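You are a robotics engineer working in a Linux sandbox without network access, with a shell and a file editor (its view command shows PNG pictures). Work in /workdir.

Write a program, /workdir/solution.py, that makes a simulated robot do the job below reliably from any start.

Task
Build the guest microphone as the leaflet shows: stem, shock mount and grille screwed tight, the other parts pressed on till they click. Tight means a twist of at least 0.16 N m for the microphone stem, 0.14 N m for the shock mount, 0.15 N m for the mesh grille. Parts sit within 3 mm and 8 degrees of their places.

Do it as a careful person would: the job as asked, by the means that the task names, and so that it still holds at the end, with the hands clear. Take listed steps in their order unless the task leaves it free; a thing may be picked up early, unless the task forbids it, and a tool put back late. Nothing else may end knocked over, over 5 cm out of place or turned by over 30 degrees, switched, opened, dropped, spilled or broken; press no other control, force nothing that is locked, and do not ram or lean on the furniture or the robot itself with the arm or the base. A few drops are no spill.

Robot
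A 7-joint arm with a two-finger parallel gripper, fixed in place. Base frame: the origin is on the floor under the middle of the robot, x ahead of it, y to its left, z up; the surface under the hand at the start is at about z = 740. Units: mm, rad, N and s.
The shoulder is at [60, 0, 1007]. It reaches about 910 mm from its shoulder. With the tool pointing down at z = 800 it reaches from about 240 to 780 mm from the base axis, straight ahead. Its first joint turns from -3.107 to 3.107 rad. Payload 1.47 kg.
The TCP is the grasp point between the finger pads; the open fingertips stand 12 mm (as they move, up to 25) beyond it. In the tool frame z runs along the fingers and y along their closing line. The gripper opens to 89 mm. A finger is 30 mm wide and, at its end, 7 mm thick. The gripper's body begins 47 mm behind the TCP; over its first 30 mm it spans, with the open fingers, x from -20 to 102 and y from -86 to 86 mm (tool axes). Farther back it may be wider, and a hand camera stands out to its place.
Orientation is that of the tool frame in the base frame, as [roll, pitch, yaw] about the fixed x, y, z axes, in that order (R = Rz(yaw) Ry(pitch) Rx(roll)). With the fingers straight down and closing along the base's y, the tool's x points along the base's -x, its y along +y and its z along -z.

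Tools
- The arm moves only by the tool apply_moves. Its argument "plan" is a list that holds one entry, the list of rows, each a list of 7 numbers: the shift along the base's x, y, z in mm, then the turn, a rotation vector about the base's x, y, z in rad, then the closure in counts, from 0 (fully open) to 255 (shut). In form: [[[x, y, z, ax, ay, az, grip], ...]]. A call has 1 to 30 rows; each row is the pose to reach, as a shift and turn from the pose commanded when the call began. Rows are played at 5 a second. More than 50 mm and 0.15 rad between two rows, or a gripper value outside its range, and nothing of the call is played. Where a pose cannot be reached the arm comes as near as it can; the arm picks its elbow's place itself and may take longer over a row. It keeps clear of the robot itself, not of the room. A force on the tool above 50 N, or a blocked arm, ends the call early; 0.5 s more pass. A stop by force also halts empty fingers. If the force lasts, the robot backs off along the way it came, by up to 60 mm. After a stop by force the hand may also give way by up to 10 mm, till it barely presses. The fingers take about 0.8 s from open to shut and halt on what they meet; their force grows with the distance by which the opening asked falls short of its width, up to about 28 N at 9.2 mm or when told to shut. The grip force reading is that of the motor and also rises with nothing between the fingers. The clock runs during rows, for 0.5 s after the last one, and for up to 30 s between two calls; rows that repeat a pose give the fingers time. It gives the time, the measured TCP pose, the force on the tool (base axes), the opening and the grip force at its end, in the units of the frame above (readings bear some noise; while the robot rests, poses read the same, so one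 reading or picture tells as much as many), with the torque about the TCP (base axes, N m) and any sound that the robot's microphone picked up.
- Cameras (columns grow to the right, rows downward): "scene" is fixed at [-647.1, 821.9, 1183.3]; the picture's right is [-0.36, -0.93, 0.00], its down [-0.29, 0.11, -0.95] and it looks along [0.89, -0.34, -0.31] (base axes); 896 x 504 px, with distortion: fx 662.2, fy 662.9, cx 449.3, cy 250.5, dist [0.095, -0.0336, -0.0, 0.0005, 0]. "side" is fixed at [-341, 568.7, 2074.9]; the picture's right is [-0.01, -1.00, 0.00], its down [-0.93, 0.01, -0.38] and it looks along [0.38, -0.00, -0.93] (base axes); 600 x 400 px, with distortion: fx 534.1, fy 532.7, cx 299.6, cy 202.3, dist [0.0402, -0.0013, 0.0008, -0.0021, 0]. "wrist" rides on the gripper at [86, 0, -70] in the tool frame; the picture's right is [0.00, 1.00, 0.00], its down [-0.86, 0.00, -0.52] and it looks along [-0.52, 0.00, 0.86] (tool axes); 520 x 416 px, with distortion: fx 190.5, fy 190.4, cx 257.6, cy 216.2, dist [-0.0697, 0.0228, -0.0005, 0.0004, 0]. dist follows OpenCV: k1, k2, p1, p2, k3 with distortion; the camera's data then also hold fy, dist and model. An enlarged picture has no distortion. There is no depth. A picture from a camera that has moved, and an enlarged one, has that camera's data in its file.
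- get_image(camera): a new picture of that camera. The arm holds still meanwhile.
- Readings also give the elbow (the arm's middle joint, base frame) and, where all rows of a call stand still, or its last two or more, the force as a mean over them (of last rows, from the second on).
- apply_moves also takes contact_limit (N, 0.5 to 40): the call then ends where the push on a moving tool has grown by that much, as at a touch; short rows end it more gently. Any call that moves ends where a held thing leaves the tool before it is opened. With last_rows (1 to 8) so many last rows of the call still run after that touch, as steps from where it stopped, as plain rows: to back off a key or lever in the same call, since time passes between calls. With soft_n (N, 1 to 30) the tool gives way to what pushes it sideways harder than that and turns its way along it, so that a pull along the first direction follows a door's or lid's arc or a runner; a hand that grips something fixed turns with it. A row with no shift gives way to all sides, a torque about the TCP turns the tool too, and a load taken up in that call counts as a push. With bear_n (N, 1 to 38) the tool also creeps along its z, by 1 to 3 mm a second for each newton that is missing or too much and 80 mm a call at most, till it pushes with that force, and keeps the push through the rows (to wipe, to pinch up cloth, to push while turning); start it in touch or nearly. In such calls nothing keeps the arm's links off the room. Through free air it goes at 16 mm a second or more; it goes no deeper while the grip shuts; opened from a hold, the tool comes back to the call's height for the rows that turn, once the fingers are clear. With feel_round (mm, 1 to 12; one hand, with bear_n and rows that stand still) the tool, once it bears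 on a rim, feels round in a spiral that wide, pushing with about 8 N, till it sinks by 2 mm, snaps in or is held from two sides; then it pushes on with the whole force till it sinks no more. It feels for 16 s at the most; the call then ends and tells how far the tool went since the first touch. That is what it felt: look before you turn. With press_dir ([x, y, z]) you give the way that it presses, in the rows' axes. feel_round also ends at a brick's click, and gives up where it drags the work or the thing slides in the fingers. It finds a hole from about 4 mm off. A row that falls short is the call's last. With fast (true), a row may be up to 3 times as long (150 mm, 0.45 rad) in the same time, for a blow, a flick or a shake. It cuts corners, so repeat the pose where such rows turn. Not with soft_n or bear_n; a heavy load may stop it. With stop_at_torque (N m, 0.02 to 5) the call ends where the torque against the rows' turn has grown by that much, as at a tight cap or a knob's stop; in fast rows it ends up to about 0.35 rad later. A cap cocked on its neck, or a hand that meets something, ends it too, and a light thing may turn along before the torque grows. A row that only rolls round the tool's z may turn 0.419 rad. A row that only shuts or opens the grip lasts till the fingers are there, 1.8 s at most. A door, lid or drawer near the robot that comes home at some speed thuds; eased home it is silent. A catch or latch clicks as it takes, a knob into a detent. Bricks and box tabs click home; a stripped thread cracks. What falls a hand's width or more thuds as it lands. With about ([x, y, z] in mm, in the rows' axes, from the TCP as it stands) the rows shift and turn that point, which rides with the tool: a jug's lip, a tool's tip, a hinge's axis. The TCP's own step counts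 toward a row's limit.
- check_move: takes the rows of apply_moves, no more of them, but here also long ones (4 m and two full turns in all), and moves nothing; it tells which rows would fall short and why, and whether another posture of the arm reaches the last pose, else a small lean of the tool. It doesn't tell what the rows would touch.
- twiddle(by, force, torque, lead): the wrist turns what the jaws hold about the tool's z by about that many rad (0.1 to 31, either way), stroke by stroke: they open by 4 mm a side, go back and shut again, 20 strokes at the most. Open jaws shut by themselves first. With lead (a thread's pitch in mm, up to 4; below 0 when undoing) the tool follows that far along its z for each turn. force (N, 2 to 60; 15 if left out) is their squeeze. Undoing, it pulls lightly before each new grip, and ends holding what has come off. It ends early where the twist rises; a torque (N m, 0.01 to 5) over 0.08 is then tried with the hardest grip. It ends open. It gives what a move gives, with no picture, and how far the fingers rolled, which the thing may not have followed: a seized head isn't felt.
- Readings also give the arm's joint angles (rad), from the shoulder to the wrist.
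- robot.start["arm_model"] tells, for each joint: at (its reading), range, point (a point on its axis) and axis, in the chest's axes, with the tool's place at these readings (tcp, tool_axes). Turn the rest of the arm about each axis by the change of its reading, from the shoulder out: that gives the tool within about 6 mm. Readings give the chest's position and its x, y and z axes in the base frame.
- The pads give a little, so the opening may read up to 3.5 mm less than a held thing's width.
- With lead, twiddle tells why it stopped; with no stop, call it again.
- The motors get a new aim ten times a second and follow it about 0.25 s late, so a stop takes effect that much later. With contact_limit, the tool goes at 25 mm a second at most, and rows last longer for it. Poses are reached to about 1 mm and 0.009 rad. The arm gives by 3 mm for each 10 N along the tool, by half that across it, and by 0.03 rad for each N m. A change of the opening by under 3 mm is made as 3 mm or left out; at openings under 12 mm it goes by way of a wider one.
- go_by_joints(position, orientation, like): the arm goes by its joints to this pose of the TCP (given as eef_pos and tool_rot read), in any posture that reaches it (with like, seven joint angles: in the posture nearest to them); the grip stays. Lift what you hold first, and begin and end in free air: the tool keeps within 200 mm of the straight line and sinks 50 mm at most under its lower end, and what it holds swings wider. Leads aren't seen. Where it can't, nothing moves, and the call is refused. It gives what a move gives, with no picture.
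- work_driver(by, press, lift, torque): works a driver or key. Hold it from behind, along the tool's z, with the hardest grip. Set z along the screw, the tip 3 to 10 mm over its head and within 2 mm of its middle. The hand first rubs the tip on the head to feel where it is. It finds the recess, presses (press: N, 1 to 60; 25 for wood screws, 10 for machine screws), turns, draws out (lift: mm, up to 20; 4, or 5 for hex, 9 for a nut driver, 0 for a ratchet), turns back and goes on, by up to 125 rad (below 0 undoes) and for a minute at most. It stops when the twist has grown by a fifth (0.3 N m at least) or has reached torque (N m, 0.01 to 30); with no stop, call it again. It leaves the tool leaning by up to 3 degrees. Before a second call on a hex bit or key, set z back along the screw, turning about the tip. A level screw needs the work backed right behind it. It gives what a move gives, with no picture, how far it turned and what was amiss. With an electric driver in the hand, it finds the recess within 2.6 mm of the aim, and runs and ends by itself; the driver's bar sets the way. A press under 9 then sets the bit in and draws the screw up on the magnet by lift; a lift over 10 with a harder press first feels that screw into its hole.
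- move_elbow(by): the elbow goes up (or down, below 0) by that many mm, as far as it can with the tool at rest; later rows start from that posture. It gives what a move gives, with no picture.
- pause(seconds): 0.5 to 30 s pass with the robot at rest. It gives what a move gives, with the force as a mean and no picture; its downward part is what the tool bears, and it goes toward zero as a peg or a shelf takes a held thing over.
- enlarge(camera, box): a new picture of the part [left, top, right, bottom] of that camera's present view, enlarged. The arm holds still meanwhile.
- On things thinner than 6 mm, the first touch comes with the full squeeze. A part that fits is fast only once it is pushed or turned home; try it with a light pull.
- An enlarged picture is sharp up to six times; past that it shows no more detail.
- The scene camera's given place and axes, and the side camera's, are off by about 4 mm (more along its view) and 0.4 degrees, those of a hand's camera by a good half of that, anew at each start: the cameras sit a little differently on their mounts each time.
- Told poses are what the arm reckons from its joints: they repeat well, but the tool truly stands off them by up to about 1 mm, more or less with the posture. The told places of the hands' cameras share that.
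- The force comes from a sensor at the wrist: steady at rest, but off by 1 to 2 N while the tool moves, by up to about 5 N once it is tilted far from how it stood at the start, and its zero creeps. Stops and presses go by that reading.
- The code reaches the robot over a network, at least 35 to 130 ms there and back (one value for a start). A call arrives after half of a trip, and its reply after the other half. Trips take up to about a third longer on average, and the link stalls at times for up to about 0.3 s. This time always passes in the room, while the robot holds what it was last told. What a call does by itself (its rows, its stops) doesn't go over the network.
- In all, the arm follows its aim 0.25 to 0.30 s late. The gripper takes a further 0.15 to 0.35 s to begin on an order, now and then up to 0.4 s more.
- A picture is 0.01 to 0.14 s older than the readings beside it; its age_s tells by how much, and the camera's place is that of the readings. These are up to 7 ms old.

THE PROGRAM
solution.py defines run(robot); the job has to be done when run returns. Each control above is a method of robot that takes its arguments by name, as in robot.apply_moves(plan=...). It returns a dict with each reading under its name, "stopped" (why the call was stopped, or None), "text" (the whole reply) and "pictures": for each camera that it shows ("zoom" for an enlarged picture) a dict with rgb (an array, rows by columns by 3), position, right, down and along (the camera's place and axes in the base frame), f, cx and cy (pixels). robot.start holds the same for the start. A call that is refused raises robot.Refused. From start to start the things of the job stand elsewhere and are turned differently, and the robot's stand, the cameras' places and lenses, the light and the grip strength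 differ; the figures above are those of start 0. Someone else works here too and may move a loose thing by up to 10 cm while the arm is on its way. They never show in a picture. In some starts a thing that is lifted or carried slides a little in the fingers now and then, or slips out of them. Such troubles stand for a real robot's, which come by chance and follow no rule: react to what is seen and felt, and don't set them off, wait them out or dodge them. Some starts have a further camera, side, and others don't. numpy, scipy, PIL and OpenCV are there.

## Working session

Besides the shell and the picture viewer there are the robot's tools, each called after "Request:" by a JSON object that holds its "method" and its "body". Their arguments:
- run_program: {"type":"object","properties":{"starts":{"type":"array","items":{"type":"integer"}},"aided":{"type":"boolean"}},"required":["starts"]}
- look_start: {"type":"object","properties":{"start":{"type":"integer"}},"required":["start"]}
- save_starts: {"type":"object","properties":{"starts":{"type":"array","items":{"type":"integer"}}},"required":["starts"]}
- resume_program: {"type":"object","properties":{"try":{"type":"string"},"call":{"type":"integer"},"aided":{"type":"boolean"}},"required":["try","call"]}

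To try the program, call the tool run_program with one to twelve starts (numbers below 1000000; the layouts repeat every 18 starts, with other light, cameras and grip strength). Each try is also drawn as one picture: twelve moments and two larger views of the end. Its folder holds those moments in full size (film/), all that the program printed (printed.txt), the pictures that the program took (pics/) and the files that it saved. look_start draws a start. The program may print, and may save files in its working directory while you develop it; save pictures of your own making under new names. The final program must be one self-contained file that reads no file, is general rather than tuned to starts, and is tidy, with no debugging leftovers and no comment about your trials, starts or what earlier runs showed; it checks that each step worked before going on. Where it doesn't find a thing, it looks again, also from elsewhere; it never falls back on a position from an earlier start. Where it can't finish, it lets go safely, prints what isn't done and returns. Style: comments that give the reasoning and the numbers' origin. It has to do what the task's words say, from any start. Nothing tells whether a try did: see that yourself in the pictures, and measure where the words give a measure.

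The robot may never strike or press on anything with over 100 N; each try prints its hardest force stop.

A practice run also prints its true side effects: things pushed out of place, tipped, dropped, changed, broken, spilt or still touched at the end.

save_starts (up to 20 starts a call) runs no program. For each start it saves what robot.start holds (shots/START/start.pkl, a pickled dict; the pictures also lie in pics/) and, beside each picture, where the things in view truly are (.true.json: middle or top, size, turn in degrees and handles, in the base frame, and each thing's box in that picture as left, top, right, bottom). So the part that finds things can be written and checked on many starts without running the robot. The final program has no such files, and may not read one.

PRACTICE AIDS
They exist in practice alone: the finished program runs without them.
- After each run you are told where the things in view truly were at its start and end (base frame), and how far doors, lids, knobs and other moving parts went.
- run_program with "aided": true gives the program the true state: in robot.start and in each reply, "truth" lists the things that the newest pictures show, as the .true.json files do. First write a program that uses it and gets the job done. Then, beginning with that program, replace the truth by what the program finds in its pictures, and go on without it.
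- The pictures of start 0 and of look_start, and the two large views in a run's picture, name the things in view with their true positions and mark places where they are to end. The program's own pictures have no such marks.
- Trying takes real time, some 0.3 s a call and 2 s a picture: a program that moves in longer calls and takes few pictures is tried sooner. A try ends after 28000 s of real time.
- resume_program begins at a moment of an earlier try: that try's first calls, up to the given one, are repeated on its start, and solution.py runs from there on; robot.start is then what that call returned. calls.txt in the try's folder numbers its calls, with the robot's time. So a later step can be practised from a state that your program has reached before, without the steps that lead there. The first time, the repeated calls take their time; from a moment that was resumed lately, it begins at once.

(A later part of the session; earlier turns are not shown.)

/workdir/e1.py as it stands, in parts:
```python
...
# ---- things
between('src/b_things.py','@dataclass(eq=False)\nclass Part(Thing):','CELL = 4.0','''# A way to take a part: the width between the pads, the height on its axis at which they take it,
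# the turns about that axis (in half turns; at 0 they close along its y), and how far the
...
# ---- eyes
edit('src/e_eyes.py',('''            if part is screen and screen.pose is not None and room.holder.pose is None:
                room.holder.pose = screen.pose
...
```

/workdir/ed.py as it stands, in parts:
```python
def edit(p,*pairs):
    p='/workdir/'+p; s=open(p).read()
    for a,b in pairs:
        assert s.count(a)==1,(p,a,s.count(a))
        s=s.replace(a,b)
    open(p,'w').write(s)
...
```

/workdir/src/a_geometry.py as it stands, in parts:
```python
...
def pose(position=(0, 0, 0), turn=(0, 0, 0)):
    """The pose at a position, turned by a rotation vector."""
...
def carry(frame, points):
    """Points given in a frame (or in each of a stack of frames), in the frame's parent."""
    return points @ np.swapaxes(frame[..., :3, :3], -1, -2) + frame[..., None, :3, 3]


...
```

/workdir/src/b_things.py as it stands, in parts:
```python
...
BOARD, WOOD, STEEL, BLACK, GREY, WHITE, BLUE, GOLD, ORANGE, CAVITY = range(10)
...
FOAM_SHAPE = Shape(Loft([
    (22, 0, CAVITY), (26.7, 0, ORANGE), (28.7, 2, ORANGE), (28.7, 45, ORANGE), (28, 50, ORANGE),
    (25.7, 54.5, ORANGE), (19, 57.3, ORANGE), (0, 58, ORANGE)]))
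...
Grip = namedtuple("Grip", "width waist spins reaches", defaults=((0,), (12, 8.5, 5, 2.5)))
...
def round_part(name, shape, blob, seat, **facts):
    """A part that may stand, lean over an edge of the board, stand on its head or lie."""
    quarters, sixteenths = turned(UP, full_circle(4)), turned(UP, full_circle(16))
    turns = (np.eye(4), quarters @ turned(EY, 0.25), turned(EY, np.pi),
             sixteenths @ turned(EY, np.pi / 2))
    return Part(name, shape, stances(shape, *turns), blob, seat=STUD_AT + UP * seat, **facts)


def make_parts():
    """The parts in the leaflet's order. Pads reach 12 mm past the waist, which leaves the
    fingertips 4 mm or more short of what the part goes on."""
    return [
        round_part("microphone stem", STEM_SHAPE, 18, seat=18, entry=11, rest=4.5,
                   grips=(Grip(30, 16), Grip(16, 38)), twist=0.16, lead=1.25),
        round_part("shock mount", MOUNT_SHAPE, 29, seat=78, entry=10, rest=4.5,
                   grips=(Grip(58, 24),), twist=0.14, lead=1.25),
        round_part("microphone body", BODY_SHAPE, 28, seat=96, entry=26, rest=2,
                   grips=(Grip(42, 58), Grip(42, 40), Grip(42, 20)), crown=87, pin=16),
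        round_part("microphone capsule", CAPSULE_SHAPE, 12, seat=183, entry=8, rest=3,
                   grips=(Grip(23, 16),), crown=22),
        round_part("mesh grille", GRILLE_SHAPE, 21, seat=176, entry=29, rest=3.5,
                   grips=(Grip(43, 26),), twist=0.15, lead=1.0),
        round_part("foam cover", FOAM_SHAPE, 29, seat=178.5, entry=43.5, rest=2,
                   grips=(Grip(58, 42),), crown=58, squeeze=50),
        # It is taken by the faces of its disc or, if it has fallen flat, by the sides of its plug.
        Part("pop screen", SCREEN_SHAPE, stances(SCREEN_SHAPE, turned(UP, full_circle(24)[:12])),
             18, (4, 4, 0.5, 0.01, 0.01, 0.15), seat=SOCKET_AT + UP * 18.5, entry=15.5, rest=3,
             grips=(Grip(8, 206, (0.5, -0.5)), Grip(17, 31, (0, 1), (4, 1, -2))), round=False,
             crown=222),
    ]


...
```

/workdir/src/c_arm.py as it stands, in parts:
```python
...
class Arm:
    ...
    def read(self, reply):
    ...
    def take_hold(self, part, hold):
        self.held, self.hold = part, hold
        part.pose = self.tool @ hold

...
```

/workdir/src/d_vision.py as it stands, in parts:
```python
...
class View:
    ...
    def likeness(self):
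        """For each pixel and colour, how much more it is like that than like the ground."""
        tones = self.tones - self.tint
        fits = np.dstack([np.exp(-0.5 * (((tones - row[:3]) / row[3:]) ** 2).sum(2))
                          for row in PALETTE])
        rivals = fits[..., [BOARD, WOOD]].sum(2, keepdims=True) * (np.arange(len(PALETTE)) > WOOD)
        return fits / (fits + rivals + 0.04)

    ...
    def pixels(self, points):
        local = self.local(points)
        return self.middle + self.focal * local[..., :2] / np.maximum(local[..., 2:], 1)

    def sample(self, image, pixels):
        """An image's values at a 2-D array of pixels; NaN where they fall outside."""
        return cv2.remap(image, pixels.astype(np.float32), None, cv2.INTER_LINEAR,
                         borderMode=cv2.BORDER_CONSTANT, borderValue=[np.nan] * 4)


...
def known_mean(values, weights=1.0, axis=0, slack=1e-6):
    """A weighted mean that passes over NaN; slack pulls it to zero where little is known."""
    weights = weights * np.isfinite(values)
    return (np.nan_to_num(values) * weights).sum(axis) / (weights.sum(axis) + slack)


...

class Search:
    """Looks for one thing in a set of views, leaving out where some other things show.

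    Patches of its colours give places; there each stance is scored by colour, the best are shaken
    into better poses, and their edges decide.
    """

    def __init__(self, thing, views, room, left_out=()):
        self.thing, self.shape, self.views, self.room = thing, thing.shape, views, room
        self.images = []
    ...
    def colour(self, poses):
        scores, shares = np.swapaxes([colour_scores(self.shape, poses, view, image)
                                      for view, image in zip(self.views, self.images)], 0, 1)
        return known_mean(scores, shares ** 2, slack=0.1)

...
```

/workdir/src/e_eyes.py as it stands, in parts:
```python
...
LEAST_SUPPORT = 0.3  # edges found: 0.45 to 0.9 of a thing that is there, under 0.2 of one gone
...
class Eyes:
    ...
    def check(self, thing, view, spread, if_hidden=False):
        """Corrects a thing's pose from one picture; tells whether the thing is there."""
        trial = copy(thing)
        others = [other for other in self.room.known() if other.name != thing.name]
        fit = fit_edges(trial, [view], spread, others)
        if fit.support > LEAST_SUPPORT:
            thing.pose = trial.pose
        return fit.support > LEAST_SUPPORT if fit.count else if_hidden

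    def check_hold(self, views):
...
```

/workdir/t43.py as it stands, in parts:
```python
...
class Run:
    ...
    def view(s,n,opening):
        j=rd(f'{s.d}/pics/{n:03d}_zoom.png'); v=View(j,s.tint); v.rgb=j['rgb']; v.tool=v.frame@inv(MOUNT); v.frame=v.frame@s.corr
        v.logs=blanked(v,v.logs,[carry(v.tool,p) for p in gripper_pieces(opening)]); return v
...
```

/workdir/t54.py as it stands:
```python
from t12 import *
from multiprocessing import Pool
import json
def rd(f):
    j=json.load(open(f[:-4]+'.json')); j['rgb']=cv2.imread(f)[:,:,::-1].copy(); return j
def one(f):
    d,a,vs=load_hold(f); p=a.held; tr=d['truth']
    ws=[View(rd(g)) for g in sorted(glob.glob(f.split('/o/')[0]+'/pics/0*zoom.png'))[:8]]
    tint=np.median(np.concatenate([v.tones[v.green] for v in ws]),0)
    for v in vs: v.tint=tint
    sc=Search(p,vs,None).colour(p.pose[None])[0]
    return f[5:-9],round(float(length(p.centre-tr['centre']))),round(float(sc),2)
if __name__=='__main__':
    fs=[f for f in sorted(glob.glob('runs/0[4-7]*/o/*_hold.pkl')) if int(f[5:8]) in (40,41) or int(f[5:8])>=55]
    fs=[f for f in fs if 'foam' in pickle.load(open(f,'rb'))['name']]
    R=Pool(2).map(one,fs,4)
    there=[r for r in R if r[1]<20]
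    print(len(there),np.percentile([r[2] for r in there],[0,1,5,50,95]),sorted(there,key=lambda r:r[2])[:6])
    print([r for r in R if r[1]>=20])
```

```bash
cd /workdir && python - <<'E'
s=open('t54.py').read()
s=s.replace("sc=Search(p,vs,None).colour(p.pose[None])[0]","v=vs[-1]; sc=known_mean(v.sample(v.likeness[...,[ORANGE,CAVITY]].max(2),v.pixels(carry(p.pose,p.shape.spots)[None]))[0])")
open('t54.py','w').write(s)
E
timeout 560 python t54.py
```

```text
292 [0.33 0.5  0.57 0.63 0.66] [('071_start157/o/0460', 2, 0.33), ('040_start67/o/0532', 3, 0.47), ('066_start136/o/0512', 2, 0.47), ('067_start136/o/0426', 6, 0.5), ('071_start157/o/0504', 3, 0.5), ('071_start157/o/0556', 2, 0.51)]
[('041_start79/o/0415', 320, 0.1), ('041_start79/o/0419', 354, 0.07), ('064_start122/o/0353', 79, 0.2), ('071_start157/o/0395', 306, 0.0), ('071_start157/o/0398', 337, 0.0), ('071_start157/o/0402', 320, 0.0), ('071_start157/o/0465', 157, 0.02), ('071_start157/o/0509', 333, 0.0)]
```

```bash
cd /workdir && python - <<'E'
from ed import *
edit('src/e_eyes.py',
('''        if fit.support > LEAST_SUPPORT:
            arm.take_hold(part, axes @ found)
        return fit.support > LEAST_SUPPORT
''','''        # Empty fingers stay at the foam's opening, and a few edges behind them can pass for its
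        # outline. So it must also show its colour: a share of 0.5 or so, against 0.1 when gone.
        there = fit.support > LEAST_SUPPORT and (
            not part.squeeze or colour_share(part.shape, found, views[-1]) > 0.25)
        if there:
            arm.take_hold(part, axes @ found)
        return there
'''))
edit('src/d_vision.py',
('''class Search:
''','''def colour_share(shape, frame, view):
    """How much of what the view shows inside the shape's outline has one of its colours."""
    likeness = view.likeness[..., np.unique(shape.colours)].max(2)
    return known_mean(view.sample(likeness, view.pixels(carry(frame, shape.spots))[None])[0])


class Search:
'''))
edit('src/b_things.py',
('''                   grips=(Grip(58, 42),), crown=58, squeeze=50),
''','''                   grips=(Grip(58, 33),), crown=58, squeeze=50),
'''),
('''        round_part("foam cover", FOAM_SHAPE''','''        # It is held well below its dome, which a squeeze would drive out of the fingers.
        round_part("foam cover", FOAM_SHAPE'''))
E
awk 'length>100 {print FILENAME": "FNR}' src/*.py; ./mk.sh dev
```

```text
(no output)
```

Request:
{"method": "run_program", "body": {"starts": [157,159,160,161,162,164,165], "aided": true}}

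```text
start 157: the program ran to its end; ended at 743 s after 482 calls; force stops 0; side effects: none; picture: runs/076_start157/film.png
truly, at the start (base frame, mm): microphone stem middle [78.0, 511.0, 759.0], turned 78.0 degrees; shock mount middle [125.0, 675.0, 768.0], turned -60.0 degrees; microphone body middle [305.0, 390.0, 767.0], turned -25.0 degrees; microphone capsule middle [303.0, 465.0, 757.0], turned -47.0 degrees; mesh grille middle [233.0, 235.0, 767.0], turned 120.0 degrees; foam cover middle [441.0, 424.0, 774.0], turned -128.0 degrees; pop screen middle [39.0, 704.0, 857.0], turned -45.0 degrees; purple t-shirt middle [654.0, 354.0, 784.0], its own corners (two of the hem, then the upper outer ends) [[582.0, 415.0, 743.0], [674.0, 360.0, 742.0], [506.0, 320.0, 752.0], [647.0, 445.0, 741.0]], the middle of its top edge [709.0, 254.0, 745.0], 12% lying open; microphone foot middle [202.0, 527.0, 763.0], turned -45.0 degrees
truly, at the end (base frame, mm): microphone stem middle [221.0, 507.0, 799.0], turned 7.0 degrees; shock mount middle [221.0, 507.0, 846.0], turned -76.0 degrees; microphone body middle [221.0, 507.0, 890.0], turned -8.0 degrees; microphone capsule middle [221.0, 507.0, 940.0], turned -34.0 degrees; mesh grille middle [221.0, 507.0, 945.0], turned 115.0 degrees; foam cover middle [221.0, 507.0, 954.0], turned -65.0 degrees; pop screen middle [167.0, 561.0, 876.0], turned -44.0 degrees; microphone foot middle [201.0, 527.0, 763.0], turned -46.0 degrees; green work board middle [173.0, 499.0, 751.0], turned -45.0 degrees; guest microphone leaflet middle [380.0, 784.0, 873.0], turned -57.0 degrees
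foam cover: it is not to be seen on its place
foam cover: the pads no longer feel it
The microphone is built.

start 159: the program ran to its end; ended at 641 s after 415 calls; force stops 0; side effects: none; picture: runs/076_start159/film.png
truly, at the start (base frame, mm): microphone stem middle [218.0, 381.0, 759.0], turned -97.0 degrees; shock mount middle [61.0, 447.0, 768.0], turned -86.0 degrees; microphone body middle [374.0, 328.0, 767.0], turned 42.0 degrees; microphone capsule middle [424.0, 426.0, 757.0], turned 152.0 degrees; mesh grille middle [320.0, 171.0, 769.0], turned 143.0 degrees; foam cover middle [469.0, 380.0, 775.0], turned -129.0 degrees; pop screen middle [110.0, 633.0, 857.0], turned -45.0 degrees; microphone foot middle [272.0, 456.0, 763.0], turned -45.0 degrees
truly, at the end (base frame, mm): microphone stem middle [293.0, 436.0, 799.0], turned 178.0 degrees; shock mount middle [293.0, 436.0, 846.0], turned -121.0 degrees; microphone body middle [293.0, 436.0, 890.0], turned -6.0 degrees; microphone capsule middle [293.0, 436.0, 940.0], turned 157.0 degrees; mesh grille middle [293.0, 436.0, 945.0], turned 114.0 degrees; foam cover middle [293.0, 436.0, 954.0], turned -114.0 degrees; pop screen middle [240.0, 490.0, 876.0], turned -46.0 degrees; microphone foot middle [273.0, 456.0, 763.0], turned -45.0 degrees; green work board middle [244.0, 428.0, 751.0], turned -45.0 degrees; guest microphone leaflet middle [535.0, 573.0, 873.0], turned -52.0 degrees
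The microphone is built.

start 160: the program ran to its end; ended at 669 s after 416 calls; force stops 0; side effects: none; picture: runs/076_start160/film.png
truly, at the start (base frame, mm): microphone stem middle [155.0, 540.0, 759.0], turned -116.0 degrees; shock mount middle [124.0, 456.0, 768.0], turned -22.0 degrees; microphone body middle [458.0, 405.0, 767.0], turned -115.0 degrees; microphone capsule middle [209.0, 440.0, 757.0], turned -24.0 degrees; mesh grille middle [450.0, 321.0, 769.0], turned -118.0 degrees; foam cover middle [537.0, 270.0, 772.0], turned 37.0 degrees; pop screen middle [145.0, 668.0, 857.0], turned -45.0 degrees; green work board middle [279.0, 463.0, 751.0], turned -45.0 degrees; microphone foot middle [308.0, 491.0, 763.0], turned -45.0 degrees
truly, at the end (base frame, mm): microphone stem middle [328.0, 472.0, 799.0], turned 176.0 degrees; shock mount middle [328.0, 472.0, 846.0], turned -45.0 degrees; microphone body middle [328.0, 472.0, 890.0], turned -30.0 degrees; microphone capsule middle [328.0, 472.0, 940.0], turned -39.0 degrees; mesh grille middle [328.0, 472.0, 945.0], turned -89.0 degrees; foam cover middle [328.0, 472.0, 954.0], turned 69.0 degrees; pop screen middle [274.0, 526.0, 876.0], turned -44.0 degrees; microphone foot middle [308.0, 492.0, 763.0], turned -45.0 degrees; green work board middle [279.0, 463.0, 751.0], turned -45.0 degrees; guest microphone leaflet middle [556.0, 622.0, 873.0], turned -36.0 degrees
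The microphone is built.

start 161: the program ran to its end; ended at 793 s after 485 calls; force stops 0; side effects: none; picture: runs/076_start161/film.png
truly, at the start (base frame, mm): microphone stem middle [70.0, 604.0, 759.0], turned -150.0 degrees; shock mount middle [221.0, 721.0, 766.0], turned -68.0 degrees; microphone body middle [176.0, 434.0, 767.0], turned 119.0 degrees; microphone capsule middle [404.0, 509.0, 757.0], turned 112.0 degrees; mesh grille middle [433.0, 392.0, 769.0], turned -39.0 degrees; foam cover middle [414.0, 203.0, 769.0], turned -58.0 degrees; pop screen middle [110.0, 704.0, 857.0], turned -45.0 degrees; green work board middle [244.0, 499.0, 751.0], turned -45.0 degrees; microphone foot middle [272.0, 527.0, 763.0], turned -45.0 degrees
truly, at the end (base frame, mm): microphone stem middle [292.0, 505.0, 799.0], turned -3.0 degrees; shock mount middle [292.0, 505.0, 846.0], turned -106.0 degrees; microphone body middle [292.0, 505.0, 890.0], turned -38.0 degrees; microphone capsule middle [292.0, 505.0, 940.0], turned 135.0 degrees; mesh grille middle [292.0, 505.0, 945.0], turned 4.0 degrees; foam cover middle [292.0, 505.0, 954.0], turned -45.0 degrees; pop screen middle [239.0, 559.0, 876.0], turned -46.0 degrees; microphone foot middle [272.0, 525.0, 763.0], turned -46.0 degrees; green work board middle [244.0, 498.0, 751.0], turned -45.0 degrees; guest microphone leaflet middle [534.0, 706.0, 873.0], turned -30.0 degrees
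foam cover: the pads no longer feel it
foam cover: it does not sit in the fingers as it was taken
The microphone is built.

start 162: the program ran to its end; ended at 714 s after 448 calls; force stops 0; side effects: none; picture: runs/076_start162/film.png
truly, at the start (base frame, mm): microphone stem middle [41.0, 680.0, 759.0], turned -1.0 degrees; shock mount middle [-55.0, 522.0, 765.0], turned -155.0 degrees; microphone body middle [64.0, 468.0, 767.0], turned 21.0 degrees; microphone capsule middle [233.0, 404.0, 757.0], turned -137.0 degrees; mesh grille middle [377.0, 409.0, 769.0], turned -71.0 degrees; foam cover middle [268.0, 308.0, 775.0], turned 138.0 degrees; pop screen middle [4.0, 739.0, 857.0], turned -45.0 degrees
truly, at the end (base frame, mm): microphone stem middle [186.0, 542.0, 799.0], turned 9.0 degrees; shock mount middle [186.0, 542.0, 846.0], turned 168.0 degrees; microphone body middle [186.0, 542.0, 890.0], turned -4.0 degrees; microphone capsule middle [186.0, 542.0, 940.0], turned -135.0 degrees; mesh grille middle [186.0, 542.0, 945.0], turned -45.0 degrees; foam cover middle [186.0, 542.0, 954.0], turned 151.0 degrees; pop screen middle [133.0, 597.0, 876.0], turned -46.0 degrees; microphone foot middle [167.0, 562.0, 763.0], turned -46.0 degrees; green work board middle [138.0, 534.0, 751.0], turned -45.0 degrees; guest microphone leaflet middle [358.0, 812.0, 873.0], turned -50.0 degrees
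foam cover: it is not to be seen on its place
The microphone is built.

start 164: the program ran to its end; ended at 725 s after 464 calls; force stops 0; side effects: none; picture: runs/076_start164/film.png
truly, at the start (base frame, mm): microphone stem middle [90.0, 581.0, 759.0], turned -156.0 degrees; shock mount middle [138.0, 675.0, 768.0], turned -45.0 degrees; microphone body middle [166.0, 445.0, 767.0], turned 3.0 degrees; microphone capsule middle [281.0, 634.0, 757.0], turned 155.0 degrees; mesh grille middle [473.0, 350.0, 763.0], turned 81.0 degrees; foam cover middle [310.0, 257.0, 775.0], turned -60.0 degrees; pop screen middle [74.0, 739.0, 857.0], turned -45.0 degrees; microphone foot middle [237.0, 562.0, 763.0], turned -45.0 degrees; purple t-shirt middle [689.0, 390.0, 784.0], its own corners (two of the hem, then the upper outer ends) [[617.0, 450.0, 743.0], [709.0, 395.0, 742.0], [541.0, 355.0, 752.0], [682.0, 480.0, 741.0]], the middle of its top edge [744.0, 289.0, 745.0], 12% lying open; green work board middle [209.0, 534.0, 751.0], turned -45.0 degrees
truly, at the end (base frame, mm): microphone stem middle [257.0, 543.0, 799.0], turned -2.0 degrees; shock mount middle [257.0, 543.0, 846.0], turned -29.0 degrees; microphone body middle [257.0, 543.0, 890.0], turned -66.0 degrees; microphone capsule middle [257.0, 543.0, 940.0], turned 140.0 degrees; mesh grille middle [257.0, 543.0, 945.0], turned 113.0 degrees; foam cover middle [257.0, 543.0, 954.0], turned -55.0 degrees; pop screen middle [204.0, 597.0, 876.0], turned -46.0 degrees; microphone foot middle [237.0, 563.0, 763.0], turned -45.0 degrees; green work board middle [209.0, 534.0, 751.0], turned -45.0 degrees; guest microphone leaflet middle [458.0, 763.0, 873.0], turned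 -38.0 degrees
shock mount: it is no longer where it was
The microphone is built.

start 165: the program ran to its end; ended at 698 s after 424 calls; force stops 0; side effects: none; picture: runs/076_start165/film.png
truly, at the start (base frame, mm): microphone stem middle [396.0, 270.0, 759.0], turned 80.0 degrees; shock mount middle [576.0, 239.0, 762.0], turned 143.0 degrees; microphone body middle [305.0, -65.0, 767.0], turned 132.0 degrees; microphone capsule middle [406.0, 21.0, 757.0], turned -45.0 degrees; mesh grille middle [539.0, -133.0, 769.0], turned -156.0 degrees; foam cover middle [374.0, -149.0, 775.0], turned 165.0 degrees; pop screen middle [475.0, 370.0, 857.0], turned -90.0 degrees; microphone foot middle [465.0, 130.0, 763.0], turned -90.0 degrees; green work board middle [425.0, 130.0, 751.0], turned -90.0 degrees; guest microphone leaflet middle [748.0, 149.0, 873.0], turned -85.0 degrees
truly, at the end (base frame, mm): microphone stem middle [465.0, 102.0, 799.0], turned -49.0 degrees; shock mount middle [465.0, 102.0, 846.0], turned 135.0 degrees; microphone body middle [465.0, 102.0, 890.0], turned -110.0 degrees; microphone capsule middle [465.0, 102.0, 940.0], turned -42.0 degrees; mesh grille middle [465.0, 102.0, 945.0], turned -119.0 degrees; foam cover middle [465.0, 102.0, 954.0], turned -172.0 degrees; pop screen middle [466.0, 178.0, 876.0], turned -92.0 degrees; microphone foot middle [465.0, 130.0, 763.0], turned -91.0 degrees; green work board middle [425.0, 131.0, 751.0], turned -90.0 degrees; guest microphone leaflet middle [748.0, 149.0, 873.0], turned -85.0 degrees
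The microphone is built.
```

```bash
cd /workdir && cat > foamlog.sh <<'E'
#!/bin/bash
f=/workdir/runs/$1/log.txt
a=$(grep -n "^advance foam" $f | head -1 | cut -d: -f1); b=$(grep -n "^advance pop" $f | head -1 | cut -d: -f1)
sed -n "$a,${b}p" $f | sed -E 's/ q=\[[^]]*\]//; s/ +/ /g; s/; the commanded.*//; s/the force on the tool changed by as much as was asked/TOUCH/; s/\[ /[/g; s/\. / /g; s/-0 /0 /g; s/microphone //g; s/contact_limit/cl/; s/stopped in row/row/; s/foam cover //; s/ tool err.*//; s/ Mz=[-0-9.]*//' | grep "approach slant\|hold \|SETBACK in [pi]\|inspect [TF]\|TRUTH\|thud\|left the\|'cl': 2.5\|snap\|check [A-Za-z]* [0-9.]* pic [0-9]* c=" | cut -c1-150
E
chmod +x foamlog.sh; for s in 157 161 162; do echo == $s; ./foamlog.sh 076_start$s; done; for s in 159 160 164 165; do echo == $s;  ./foamlog.sh 076_start$s | grep "'cl': 2.5\|TRUTH"; done
```

```text
== 157
 inspect True 1.14 c=[439.9 424.8 773.1] tilt=11.6 err=[-1.1 0.8 -0.9] true tilt=12
 approach slant=0 lean=12 hold=[0 0 42.23]
 check True 0.64 pic 360 c=[440.5 424.5 773.2] tilt=11.6 err=[-0.5 0.5 -0.8] true tilt=12
 hold True H0=0.68 H1=0.69 pic 367 moved [-0.22 -0.18 -0.21 0.01 -0.01 0 ] c=[368.9 387.4 813.2] tilt=11.6 err=[-0.1 -0.6 -0.8] true tilt=11
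 hold True H0=0.57 H1=0.58 pic 371 moved [0.67 -0.08 0.64 0.01 0.03 -0.01] c=[230.3 504.5 1040.5] tilt=0.1 err=[-0.7 0.5 -0.5] true tilt=0
 hold True H0=0.57 H1=0.57 pic 375 moved [-0.11 -0.13 -0.12 0.01 0.03 -0.01] c=[220 507.7 1009.1] tilt=0.2 err=[0 -0.3 -0.9] true tilt=0
 #379 t=605.7 n=17 [0.18 0.2 -16.96 0 0.01 0 111.74] {'cl': 2.5} -> [220.5, 509.0, 1008.6] w=50.4 F=[-0.8, -0.6, 0.3] row 9: TOUCH
 TRUTH [220.0, 510.0, 996.0] -> [222.0, 521.0, 986.0] tilt 27 at #380
 check False 0.20 pic 385 c=[220.7 509 955.1] tilt=0.0 err=[-2.3 -13 -29.9] true tilt=27
SETBACK in press: it is not to be seen on its place
 inspect True 1.14 c=[222.1 522 985.5] tilt=26.9 err=[-0.9 0 0.5] true tilt=27
 inspect True 1.14 c=[221.9 521.4 986.2] tilt=28.6 err=[-1.1 -0.6 1.2] true tilt=27
 approach slant=20 lean=16 hold=[11.29 0 40.24]
 check True 0.49 pic 409 c=[222.2 521 986.1] tilt=28.6 err=[-0.8 -1 1.1] true tilt=27
 #413 t=646.9 n=1 [0 0 0 0 0 0 111.74] -> [229.2, 525.1, 1001.3] w=49.9 F=[1.6, 0.2, 1.9] row 1: the held thing left the tool
 #414 t=648.4 n=7 [0.72 4.75 8.77 0 0 0 111.74] {'cl': 6} -> [228.1, 528.9, 1006.5] w=49.6 F=[-0.3, -0.7, 0.3] row 6: the held thing left the tool
SETBACK in pick: the pads no longer feel it
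 hold True H0=0.39 H1=0.56 pic 417 moved [-1.83 0.17 -1.68 -0.01 -0.06 0.01] c=[226.5 546.8 1026.7] tilt=28.6 err=[-0.5 1.8 -2.3] true tilt=26
 hold True H0=0.62 H1=0.63 pic 420 moved [-0.04 0.85 0 -0.08 -0.05 0.04] c=[213.7 499.5 1041.6] tilt=0.2 err=[-3.3 1.5 -1.4] true tilt=5
 hold True H0=0.66 H1=0.70 pic 424 moved [0.34 0.22 0.35 -0.03 -0.02 0.01] c=[219.7 506.7 1009.4] tilt=0.4 err=[-2.3 0.7 -1.6] true tilt=5
 #428 t=665.4 n=17 [0.22 0.08 -16.75 0 0 0 111.74] {'cl': 2.5} -> [225.3, 504.4, 1008.7] w=49.6 F=[-0.4, -0.6, 1.1] row 8: TOUCH
 TRUTH [222.0, 506.0, 997.0] -> [221.0, 507.0, 955.0] tilt 0 at #429
 check True 0.80 pic 434 c=[220.4 507.1 955 ] tilt=0.2 err=[-0.6 0.1 0 ] true tilt=0
 #436 t=677.2 n=9 [-0.34 -0.44 -13.13 0 0 0 255 ] {'cl': 3.5} -> [220.7, 507.2, 1007.0] w=0.0 F=[-0.6, -0.6, 0.1] snap row 8: TOUCH
 check True 0.79 pic 440 c=[220.2 507 953.6] tilt=0.2 err=[-0.8 0 -0.4] true tilt=0
== 161
 inspect True 1.17 c=[414.1 203.6 767.6] tilt=1.4 err=[0.1 0.6 -1.4] true tilt=0
 approach slant=0 lean=1 hold=[0 0 42.23]
 check True 0.53 pic 355 c=[413.8 203.3 767.6] tilt=1.4 err=[-0.2 0.3 -1.4] true tilt=0
 hold True H0=0.14 H1=0.48 pic 362 moved [-1.39 0.05 32.25 0.01 -5.64 0 ] c=[358.7 300.8 775.6] tilt=4.8 err=[1.7 -0.2 0.6] true tilt=0
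 #364 t=604.3 n=13 [-72.74 189.49 265.63 -0.01 -0.08 0.58 111.74] -> [356.3, 302.7, 835.0] w=49.7 F=[-0.4, -0.1, -0.1] row 1: the held thing left the 
SETBACK in insert: the pads no longer feel it
 hold True H0=0.05 H1=0.41 pic 367 moved [13.1 0.42 33.03 0.04 4.77 0 ] c=[367.3 294 796.8] tilt=0.6 err=[10.3 -7 21.8] true tilt=0
 hold False H0=0.10 H1=0.24 pic 370 moved [0 0 0 0 0 0.] c=[288.7 492.3 1041.6] tilt=0.3 err=[-68.3 191.3 266.6] true tilt=0
SETBACK in insert: it does not sit in the fingers as it was taken
 hold False H0=0.05 H1=0.26 pic 374 moved [0 0 0 0 0 0.] c=[288.5 492.1 1082.3] tilt=0.2 err=[-68.5 191.1 307.3] true tilt=0
 inspect False 0.29 c=[288.5 492.1 1082.3] tilt=0.2 err=[-68.5 191.1 307.3] true tilt=0
 inspect True 1.31 c=[356.5 301.3 774.3] tilt=0.6 err=[-0.5 0.3 -0.7] true tilt=0
 approach slant=0 lean=1 hold=[0 0 42.23]
 check True 0.71 pic 414 c=[356.5 300.7 774.3] tilt=0.6 err=[-0.5 -0.3 -0.7] true tilt=0
 hold True H0=0.65 H1=0.67 pic 421 moved [-0.35 0.15 -0.33 -0.01 0 0 ] c=[356.7 302.9 815.1] tilt=0.8 err=[-0.3 -0.1 0.1] true tilt=0
 hold True H0=0.68 H1=0.70 pic 424 moved [0.63 0.12 0.6 -0.01 0.03 0 ] c=[296 492.6 1041.3] tilt=0.1 err=[-1 0.6 1.3] true tilt=1
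 hold True H0=0.65 H1=0.67 pic 428 moved [-0.18 -0.01 -0.18 0 0.03 0 ] c=[290.2 504.6 1007.9] tilt=0.1 err=[-0.8 0.6 0.9] true tilt=1
 #432 t=715.5 n=17 [0.09 -0.36 -16.62 0 0 0 111.74] {'cl': 2.5} -> [289.8, 504.7, 1009.1] w=50.5 F=[-1.1, 0.0, 0.5] row 7: TOUCH
 TRUTH [291.0, 505.0, 996.0] -> [292.0, 505.0, 955.0] tilt 0 at #433
 check True 0.86 pic 438 c=[291.4 505.1 955 ] tilt=0.2 err=[-0.6 0.1 0 ] true tilt=0
 #441 t=729.3 n=7 [0 0 0 0 0 0 255.] {'bear_n': 6, 'soft_n': 1} -> [291.7, 505.4, 1007.0] w=0.0 F=[-0.6, -0.3, 5.9] snap 
 check True 0.85 pic 444 c=[291.4 504.8 953.5] tilt=0.2 err=[-0.6 -0.2 -0.5] true tilt=0
== 162
 inspect True 1.24 c=[266.7 308.1 773.8] tilt=0.5 err=[-1.3 0.1 -1.2] true tilt=0
 approach slant=0 lean=1 hold=[0 0 42.23]
 check True 0.53 pic 351 c=[266.6 308.2 773.8] tilt=0.5 err=[-1.4 0.2 -1.2] true tilt=0
 hold True H0=0.61 H1=0.61 pic 358 moved [-0.08 -0.21 -0.08 0.02 0 0 ] c=[251.7 335.6 814.5] tilt=0.6 err=[-1.3 0.6 -1.5] true tilt=0
 hold True H0=0.68 H1=0.69 pic 361 moved [-0.74 0.06 -0.74 0 0.03 0 ] c=[193.8 549.9 1041.6] tilt=0.4 err=[-1.2 -0.1 -1.4] true tilt=0
 hold True H0=0.58 H1=0.60 pic 365 moved [0.72 -0.29 0.72 0.04 0.03 -0.01] c=[184.2 542.5 1008.7] tilt=0.2 err=[-0.8 0.5 -1.3] true tilt=1
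 #369 t=606.8 n=17 [-0.86 0.15 -16.86 0 0 0 111.74] {'cl': 2.5} -> [184.0, 543.2, 1008.4] w=50.4 F=[0.1, 0.1, 2.0] row 8: TOUCH
 TRUTH [185.0, 543.0, 996.0] -> [183.0, 545.0, 984.0] tilt 9 at #370
 check False 0.13 pic 375 c=[184.1 542.4 955.1] tilt=0.0 err=[1.1 -2.6 -28.9] true tilt=9
SETBACK in press: it is not to be seen on its place
 inspect True 1.24 c=[181.9 544.8 982.7] tilt=8.3 err=[-1.1 -0.2 -1.3] true tilt=9
 inspect True 1.24 c=[181.9 544.4 982.1] tilt=8.9 err=[-1.1 -0.6 -1.9] true tilt=9
 check True 0.69 pic 399 c=[182.2 545 983 ] tilt=8.9 err=[-0.8 0 -1 ] true tilt=9
 TRUTH [185.0, 545.0, 978.0] -> [186.0, 542.0, 955.0] tilt 0 at #404
 #405 t=654.3 n=7 [0 0 0 0 0 0 255.] {'bear_n': 21, 'soft_n': 1} -> [188.2, 539.5, 1006.6] w=0.0 F=[0.6, -1.7, 20.0] snap 
 check True 0.82 pic 408 c=[185 542.6 953.2] tilt=0.0 err=[-1 0.6 -0.8] true tilt=0
== 159
 #363 t=565.8 n=18 [0.11 -0.31 -17.31 0 0 0 111.74] {'cl': 2.5} -> [294.5, 435.7, 1009.4] w=48.8 F=[0.1, 0.2, 0.1] row 8: TOUCH
 TRUTH [293.0, 436.0, 997.0] -> [293.0, 436.0, 955.0] tilt 0 at #364
== 160
 #365 t=590.1 n=17 [0.45 -0.19 -16.67 0 0 0 111.74] {'cl': 2.5} -> [328.4, 473.8, 1007.6] w=50.3 F=[1.2, -0.3, 0.5] row 8: TOUCH
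 TRUTH [328.0, 473.0, 996.0] -> [328.0, 472.0, 955.0] tilt 0 at #366
== 164
 #414 t=652.8 n=17 [-0.42 0.63 -16.57 0 0 0 111.74] {'cl': 2.5} -> [258.7, 543.2, 1007.9] w=50.8 F=[0.0, 0.3, -0.5] row 9: TOUCH
 TRUTH [258.0, 543.0, 996.0] -> [257.0, 542.0, 955.0] tilt 0 at #415
== 165
 #374 t=632.5 n=17 [-0.76 0.11 -16.19 0 0 0 111.74] {'cl': 2.5} -> [466.3, 103.2, 1012.4] w=50.4 F=[-0.8, -0.8, -0.2] row 7: TOUCH
 TRUTH [465.0, 102.0, 996.0] -> [465.0, 102.0, 955.0] tilt 0 at #375
```

Request:
{"method": "run_program", "body": {"starts": [166,167,168,169,170,171,176], "aided": true}}

```text
start 166: the program ran to its end; ended at 743 s after 448 calls; force stops 0; side effects: none; picture: runs/077_start166/film.png
truly, at the start (base frame, mm): microphone stem middle [394.0, 494.0, 759.0], turned 27.0 degrees; shock mount middle [320.0, 505.0, 768.0], turned -105.0 degrees; microphone body middle [526.0, 117.0, 767.0], turned 13.0 degrees; microphone capsule middle [564.0, 336.0, 754.0], turned 123.0 degrees; mesh grille middle [331.0, 70.0, 769.0], turned 84.0 degrees; foam cover middle [291.0, -9.0, 773.0], turned -53.0 degrees; pop screen middle [475.0, 520.0, 857.0], turned -90.0 degrees; microphone foot middle [465.0, 280.0, 763.0], turned -90.0 degrees; green work board middle [425.0, 280.0, 751.0], turned -90.0 degrees; guest microphone leaflet middle [760.0, 305.0, 873.0], turned -77.0 degrees
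truly, at the end (base frame, mm): microphone stem middle [465.0, 252.0, 799.0], turned 153.0 degrees; shock mount middle [465.0, 252.0, 846.0], turned -129.0 degrees; microphone body middle [465.0, 252.0, 890.0], turned 125.0 degrees; microphone capsule middle [465.0, 252.0, 940.0], turned 113.0 degrees; mesh grille middle [465.0, 252.0, 945.0], turned 116.0 degrees; foam cover middle [465.0, 252.0, 954.0], turned -11.0 degrees; pop screen middle [465.0, 328.0, 876.0], turned -91.0 degrees; microphone foot middle [465.0, 280.0, 763.0], turned -90.0 degrees; green work board middle [425.0, 280.0, 751.0], turned -90.0 degrees; guest microphone leaflet middle [760.0, 305.0, 873.0], turned -77.0 degrees
foam cover: the pads no longer feel it
The microphone is built.

start 167: the program ran to its end; ended at 716 s after 444 calls; force stops 0; side effects: none; picture: runs/077_start167/film.png
truly, at the start (base frame, mm): microphone stem middle [186.0, 542.0, 759.0], turned 117.0 degrees; shock mount middle [262.0, 687.0, 762.0], turned -179.0 degrees; microphone body middle [414.0, 340.0, 767.0], turned 112.0 degrees; microphone capsule middle [308.0, 359.0, 757.0], turned 145.0 degrees; mesh grille middle [528.0, 429.0, 763.0], turned -42.0 degrees; foam cover middle [346.0, 192.0, 773.0], turned 68.0 degrees; pop screen middle [145.0, 668.0, 857.0], turned -45.0 degrees
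truly, at the end (base frame, mm): microphone stem middle [328.0, 471.0, 799.0], turned -141.0 degrees; shock mount middle [328.0, 471.0, 846.0], turned 176.0 degrees; microphone body middle [328.0, 471.0, 890.0], turned -31.0 degrees; microphone capsule middle [328.0, 471.0, 940.0], turned 135.0 degrees; mesh grille middle [328.0, 471.0, 945.0], turned -17.0 degrees; foam cover middle [328.0, 471.0, 954.0], turned 88.0 degrees; pop screen middle [276.0, 526.0, 876.0], turned -46.0 degrees; microphone foot middle [309.0, 491.0, 763.0], turned -47.0 degrees; green work board middle [280.0, 464.0, 751.0], turned -45.0 degrees; guest microphone leaflet middle [507.0, 683.0, 873.0], turned -49.0 degrees
The microphone is built.

start 168: the program ran to its end; ended at 782 s after 485 calls; force stops 0; side effects: none; picture: runs/077_start168/film.png
truly, at the start (base frame, mm): microphone stem middle [29.0, 629.0, 759.0], turned 0.0 degrees; shock mount middle [-70.0, 603.0, 768.0], turned 49.0 degrees; microphone body middle [79.0, 493.0, 767.0], turned 46.0 degrees; microphone capsule middle [173.0, 413.0, 757.0], turned 169.0 degrees; mesh grille middle [432.0, 387.0, 769.0], turned -43.0 degrees; foam cover middle [329.0, 250.0, 775.0], turned 24.0 degrees; pop screen middle [39.0, 704.0, 857.0], turned -45.0 degrees; green work board middle [173.0, 499.0, 751.0], turned -45.0 degrees; microphone foot middle [202.0, 527.0, 763.0], turned -45.0 degrees
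truly, at the end (base frame, mm): microphone stem middle [223.0, 507.0, 799.0], turned -4.0 degrees; shock mount middle [223.0, 507.0, 846.0], turned 12.0 degrees; microphone body middle [223.0, 507.0, 890.0], turned -14.0 degrees; microphone capsule middle [223.0, 507.0, 940.0], turned 169.0 degrees; mesh grille middle [223.0, 507.0, 945.0], turned -26.0 degrees; foam cover middle [223.0, 507.0, 954.0], turned 53.0 degrees; pop screen middle [169.0, 561.0, 876.0], turned -46.0 degrees; microphone foot middle [203.0, 527.0, 763.0], turned -46.0 degrees; green work board middle [174.0, 499.0, 751.0], turned -45.0 degrees; guest microphone leaflet middle [416.0, 730.0, 873.0], turned -55.0 degrees
foam cover: it is not to be seen on its place
foam cover: the pads no longer feel it
The microphone is built.

start 169: the program ran to its end; ended at 700 s after 450 calls; force stops 0; side effects: none; picture: runs/077_start169/film.png
truly, at the start (base frame, mm): microphone stem middle [54.0, 640.0, 759.0], turned -18.0 degrees; shock mount middle [138.0, 675.0, 768.0], turned -45.0 degrees; microphone body middle [126.0, 432.0, 767.0], turned -24.0 degrees; microphone capsule middle [322.0, 463.0, 757.0], turned 2.0 degrees; mesh grille middle [446.0, 374.0, 769.0], turned 105.0 degrees; foam cover middle [303.0, 350.0, 775.0], turned -60.0 degrees; pop screen middle [74.0, 739.0, 857.0], turned -45.0 degrees; microphone foot middle [237.0, 562.0, 763.0], turned -45.0 degrees; green work board middle [209.0, 534.0, 751.0], turned -45.0 degrees
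truly, at the end (base frame, mm): microphone stem middle [257.0, 542.0, 799.0], turned 173.0 degrees; shock mount middle [257.0, 542.0, 846.0], turned -41.0 degrees; microphone body middle [257.0, 542.0, 890.0], turned -68.0 degrees; microphone capsule middle [257.0, 542.0, 940.0], turned 9.0 degrees; mesh grille middle [257.0, 542.0, 945.0], turned 137.0 degrees; foam cover middle [257.0, 542.0, 954.0], turned -45.0 degrees; pop screen middle [203.0, 596.0, 876.0], turned -45.0 degrees; microphone foot middle [237.0, 562.0, 763.0], turned -46.0 degrees; green work board middle [209.0, 534.0, 751.0], turned -45.0 degrees; guest microphone leaflet middle [416.0, 772.0, 873.0], turned -51.0 degrees
foam cover: the pads no longer feel it
The microphone is built.

start 170: the program ran to its end; ended at 701 s after 464 calls; force stops 0; side effects: none; picture: runs/077_start170/film.png
truly, at the start (base frame, mm): microphone stem middle [115.0, 496.0, 759.0], turned -102.0 degrees; shock mount middle [185.0, 664.0, 768.0], turned 77.0 degrees; microphone body middle [231.0, 288.0, 767.0], turned 93.0 degrees; microphone capsule middle [194.0, 329.0, 757.0], turned -86.0 degrees; mesh grille middle [425.0, 409.0, 769.0], turned -110.0 degrees; foam cover middle [334.0, 217.0, 775.0], turned 41.0 degrees; pop screen middle [74.0, 668.0, 857.0], turned -45.0 degrees; microphone foot middle [237.0, 491.0, 763.0], turned -45.0 degrees; green work board middle [209.0, 463.0, 751.0], turned -45.0 degrees
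truly, at the end (base frame, mm): microphone stem middle [256.0, 472.0, 799.0], turned 19.0 degrees; shock mount middle [256.0, 472.0, 846.0], turned 87.0 degrees; microphone body middle [256.0, 472.0, 890.0], turned -56.0 degrees; microphone capsule middle [256.0, 472.0, 940.0], turned -85.0 degrees; mesh grille middle [256.0, 472.0, 945.0], turned -80.0 degrees; foam cover middle [256.0, 472.0, 954.0], turned 62.0 degrees; pop screen middle [203.0, 527.0, 876.0], turned -44.0 degrees; microphone foot middle [236.0, 492.0, 763.0], turned -45.0 degrees; green work board middle [208.0, 464.0, 751.0], turned -45.0 degrees; guest microphone leaflet middle [467.0, 710.0, 873.0], turned -32.0 degrees
foam cover: it is not to be seen on its place
The microphone is built.

start 171: the program ran to its end; ended at 789 s after 489 calls; force stops 0; side effects: none; picture: runs/077_start171/film.png
truly, at the start (base frame, mm): microphone stem middle [163.0, 629.0, 759.0], turned 32.0 degrees; shock mount middle [229.0, 709.0, 766.0], turned 174.0 degrees; microphone body middle [324.0, 396.0, 767.0], turned 15.0 degrees; microphone capsule middle [232.0, 294.0, 751.0], turned -44.0 degrees; mesh grille middle [494.0, 392.0, 769.0], turned 177.0 degrees; foam cover middle [350.0, 223.0, 775.0], turned 102.0 degrees; pop screen middle [110.0, 704.0, 857.0], turned -45.0 degrees; green work board middle [244.0, 499.0, 751.0], turned -45.0 degrees; microphone foot middle [272.0, 527.0, 763.0], turned -45.0 degrees
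truly, at the end (base frame, mm): microphone stem middle [294.0, 507.0, 799.0], turned -169.0 degrees; shock mount middle [294.0, 507.0, 846.0], turned 114.0 degrees; microphone body middle [294.0, 507.0, 890.0], turned -148.0 degrees; microphone capsule middle [294.0, 507.0, 940.0], turned 155.0 degrees; mesh grille middle [294.0, 507.0, 945.0], turned -136.0 degrees; foam cover middle [294.0, 507.0, 954.0], turned 121.0 degrees; pop screen middle [242.0, 562.0, 876.0], turned -46.0 degrees; microphone foot middle [275.0, 527.0, 763.0], turned -47.0 degrees; green work board middle [244.0, 499.0, 751.0], turned -45.0 degrees; guest microphone leaflet middle [517.0, 729.0, 873.0], turned -62.0 degrees
The microphone is built.

start 176: the program ran to its end; ended at 705 s after 459 calls; force stops 0; side effects: none; picture: runs/077_start176/film.png
truly, at the start (base frame, mm): microphone stem middle [319.0, 285.0, 759.0], turned -150.0 degrees; shock mount middle [303.0, 425.0, 768.0], turned -60.0 degrees; microphone body middle [244.0, 167.0, 767.0], turned 175.0 degrees; microphone capsule middle [297.0, 190.0, 757.0], turned 68.0 degrees; mesh grille middle [470.0, -30.0, 769.0], turned -16.0 degrees; foam cover middle [332.0, -50.0, 775.0], turned 32.0 degrees; pop screen middle [425.0, 470.0, 857.0], turned -90.0 degrees; green work board middle [375.0, 230.0, 751.0], turned -90.0 degrees; microphone foot middle [415.0, 230.0, 763.0], turned -90.0 degrees
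truly, at the end (base frame, mm): microphone stem middle [415.0, 200.0, 799.0], turned -61.0 degrees; shock mount middle [415.0, 200.0, 846.0], turned -91.0 degrees; microphone body middle [415.0, 200.0, 890.0], turned -160.0 degrees; microphone capsule middle [415.0, 200.0, 940.0], turned 62.0 degrees; mesh grille middle [415.0, 200.0, 945.0], turned 9.0 degrees; foam cover middle [415.0, 200.0, 954.0], turned 57.0 degrees; pop screen middle [417.0, 276.0, 876.0], turned -92.0 degrees; microphone foot middle [416.0, 228.0, 763.0], turned -91.0 degrees; green work board middle [375.0, 230.0, 751.0], turned -90.0 degrees; guest microphone leaflet middle [723.0, 175.0, 873.0], turned -98.0 degrees
mesh grille: the fingers closed to 0 mm instead of on it
The microphone is built.
```

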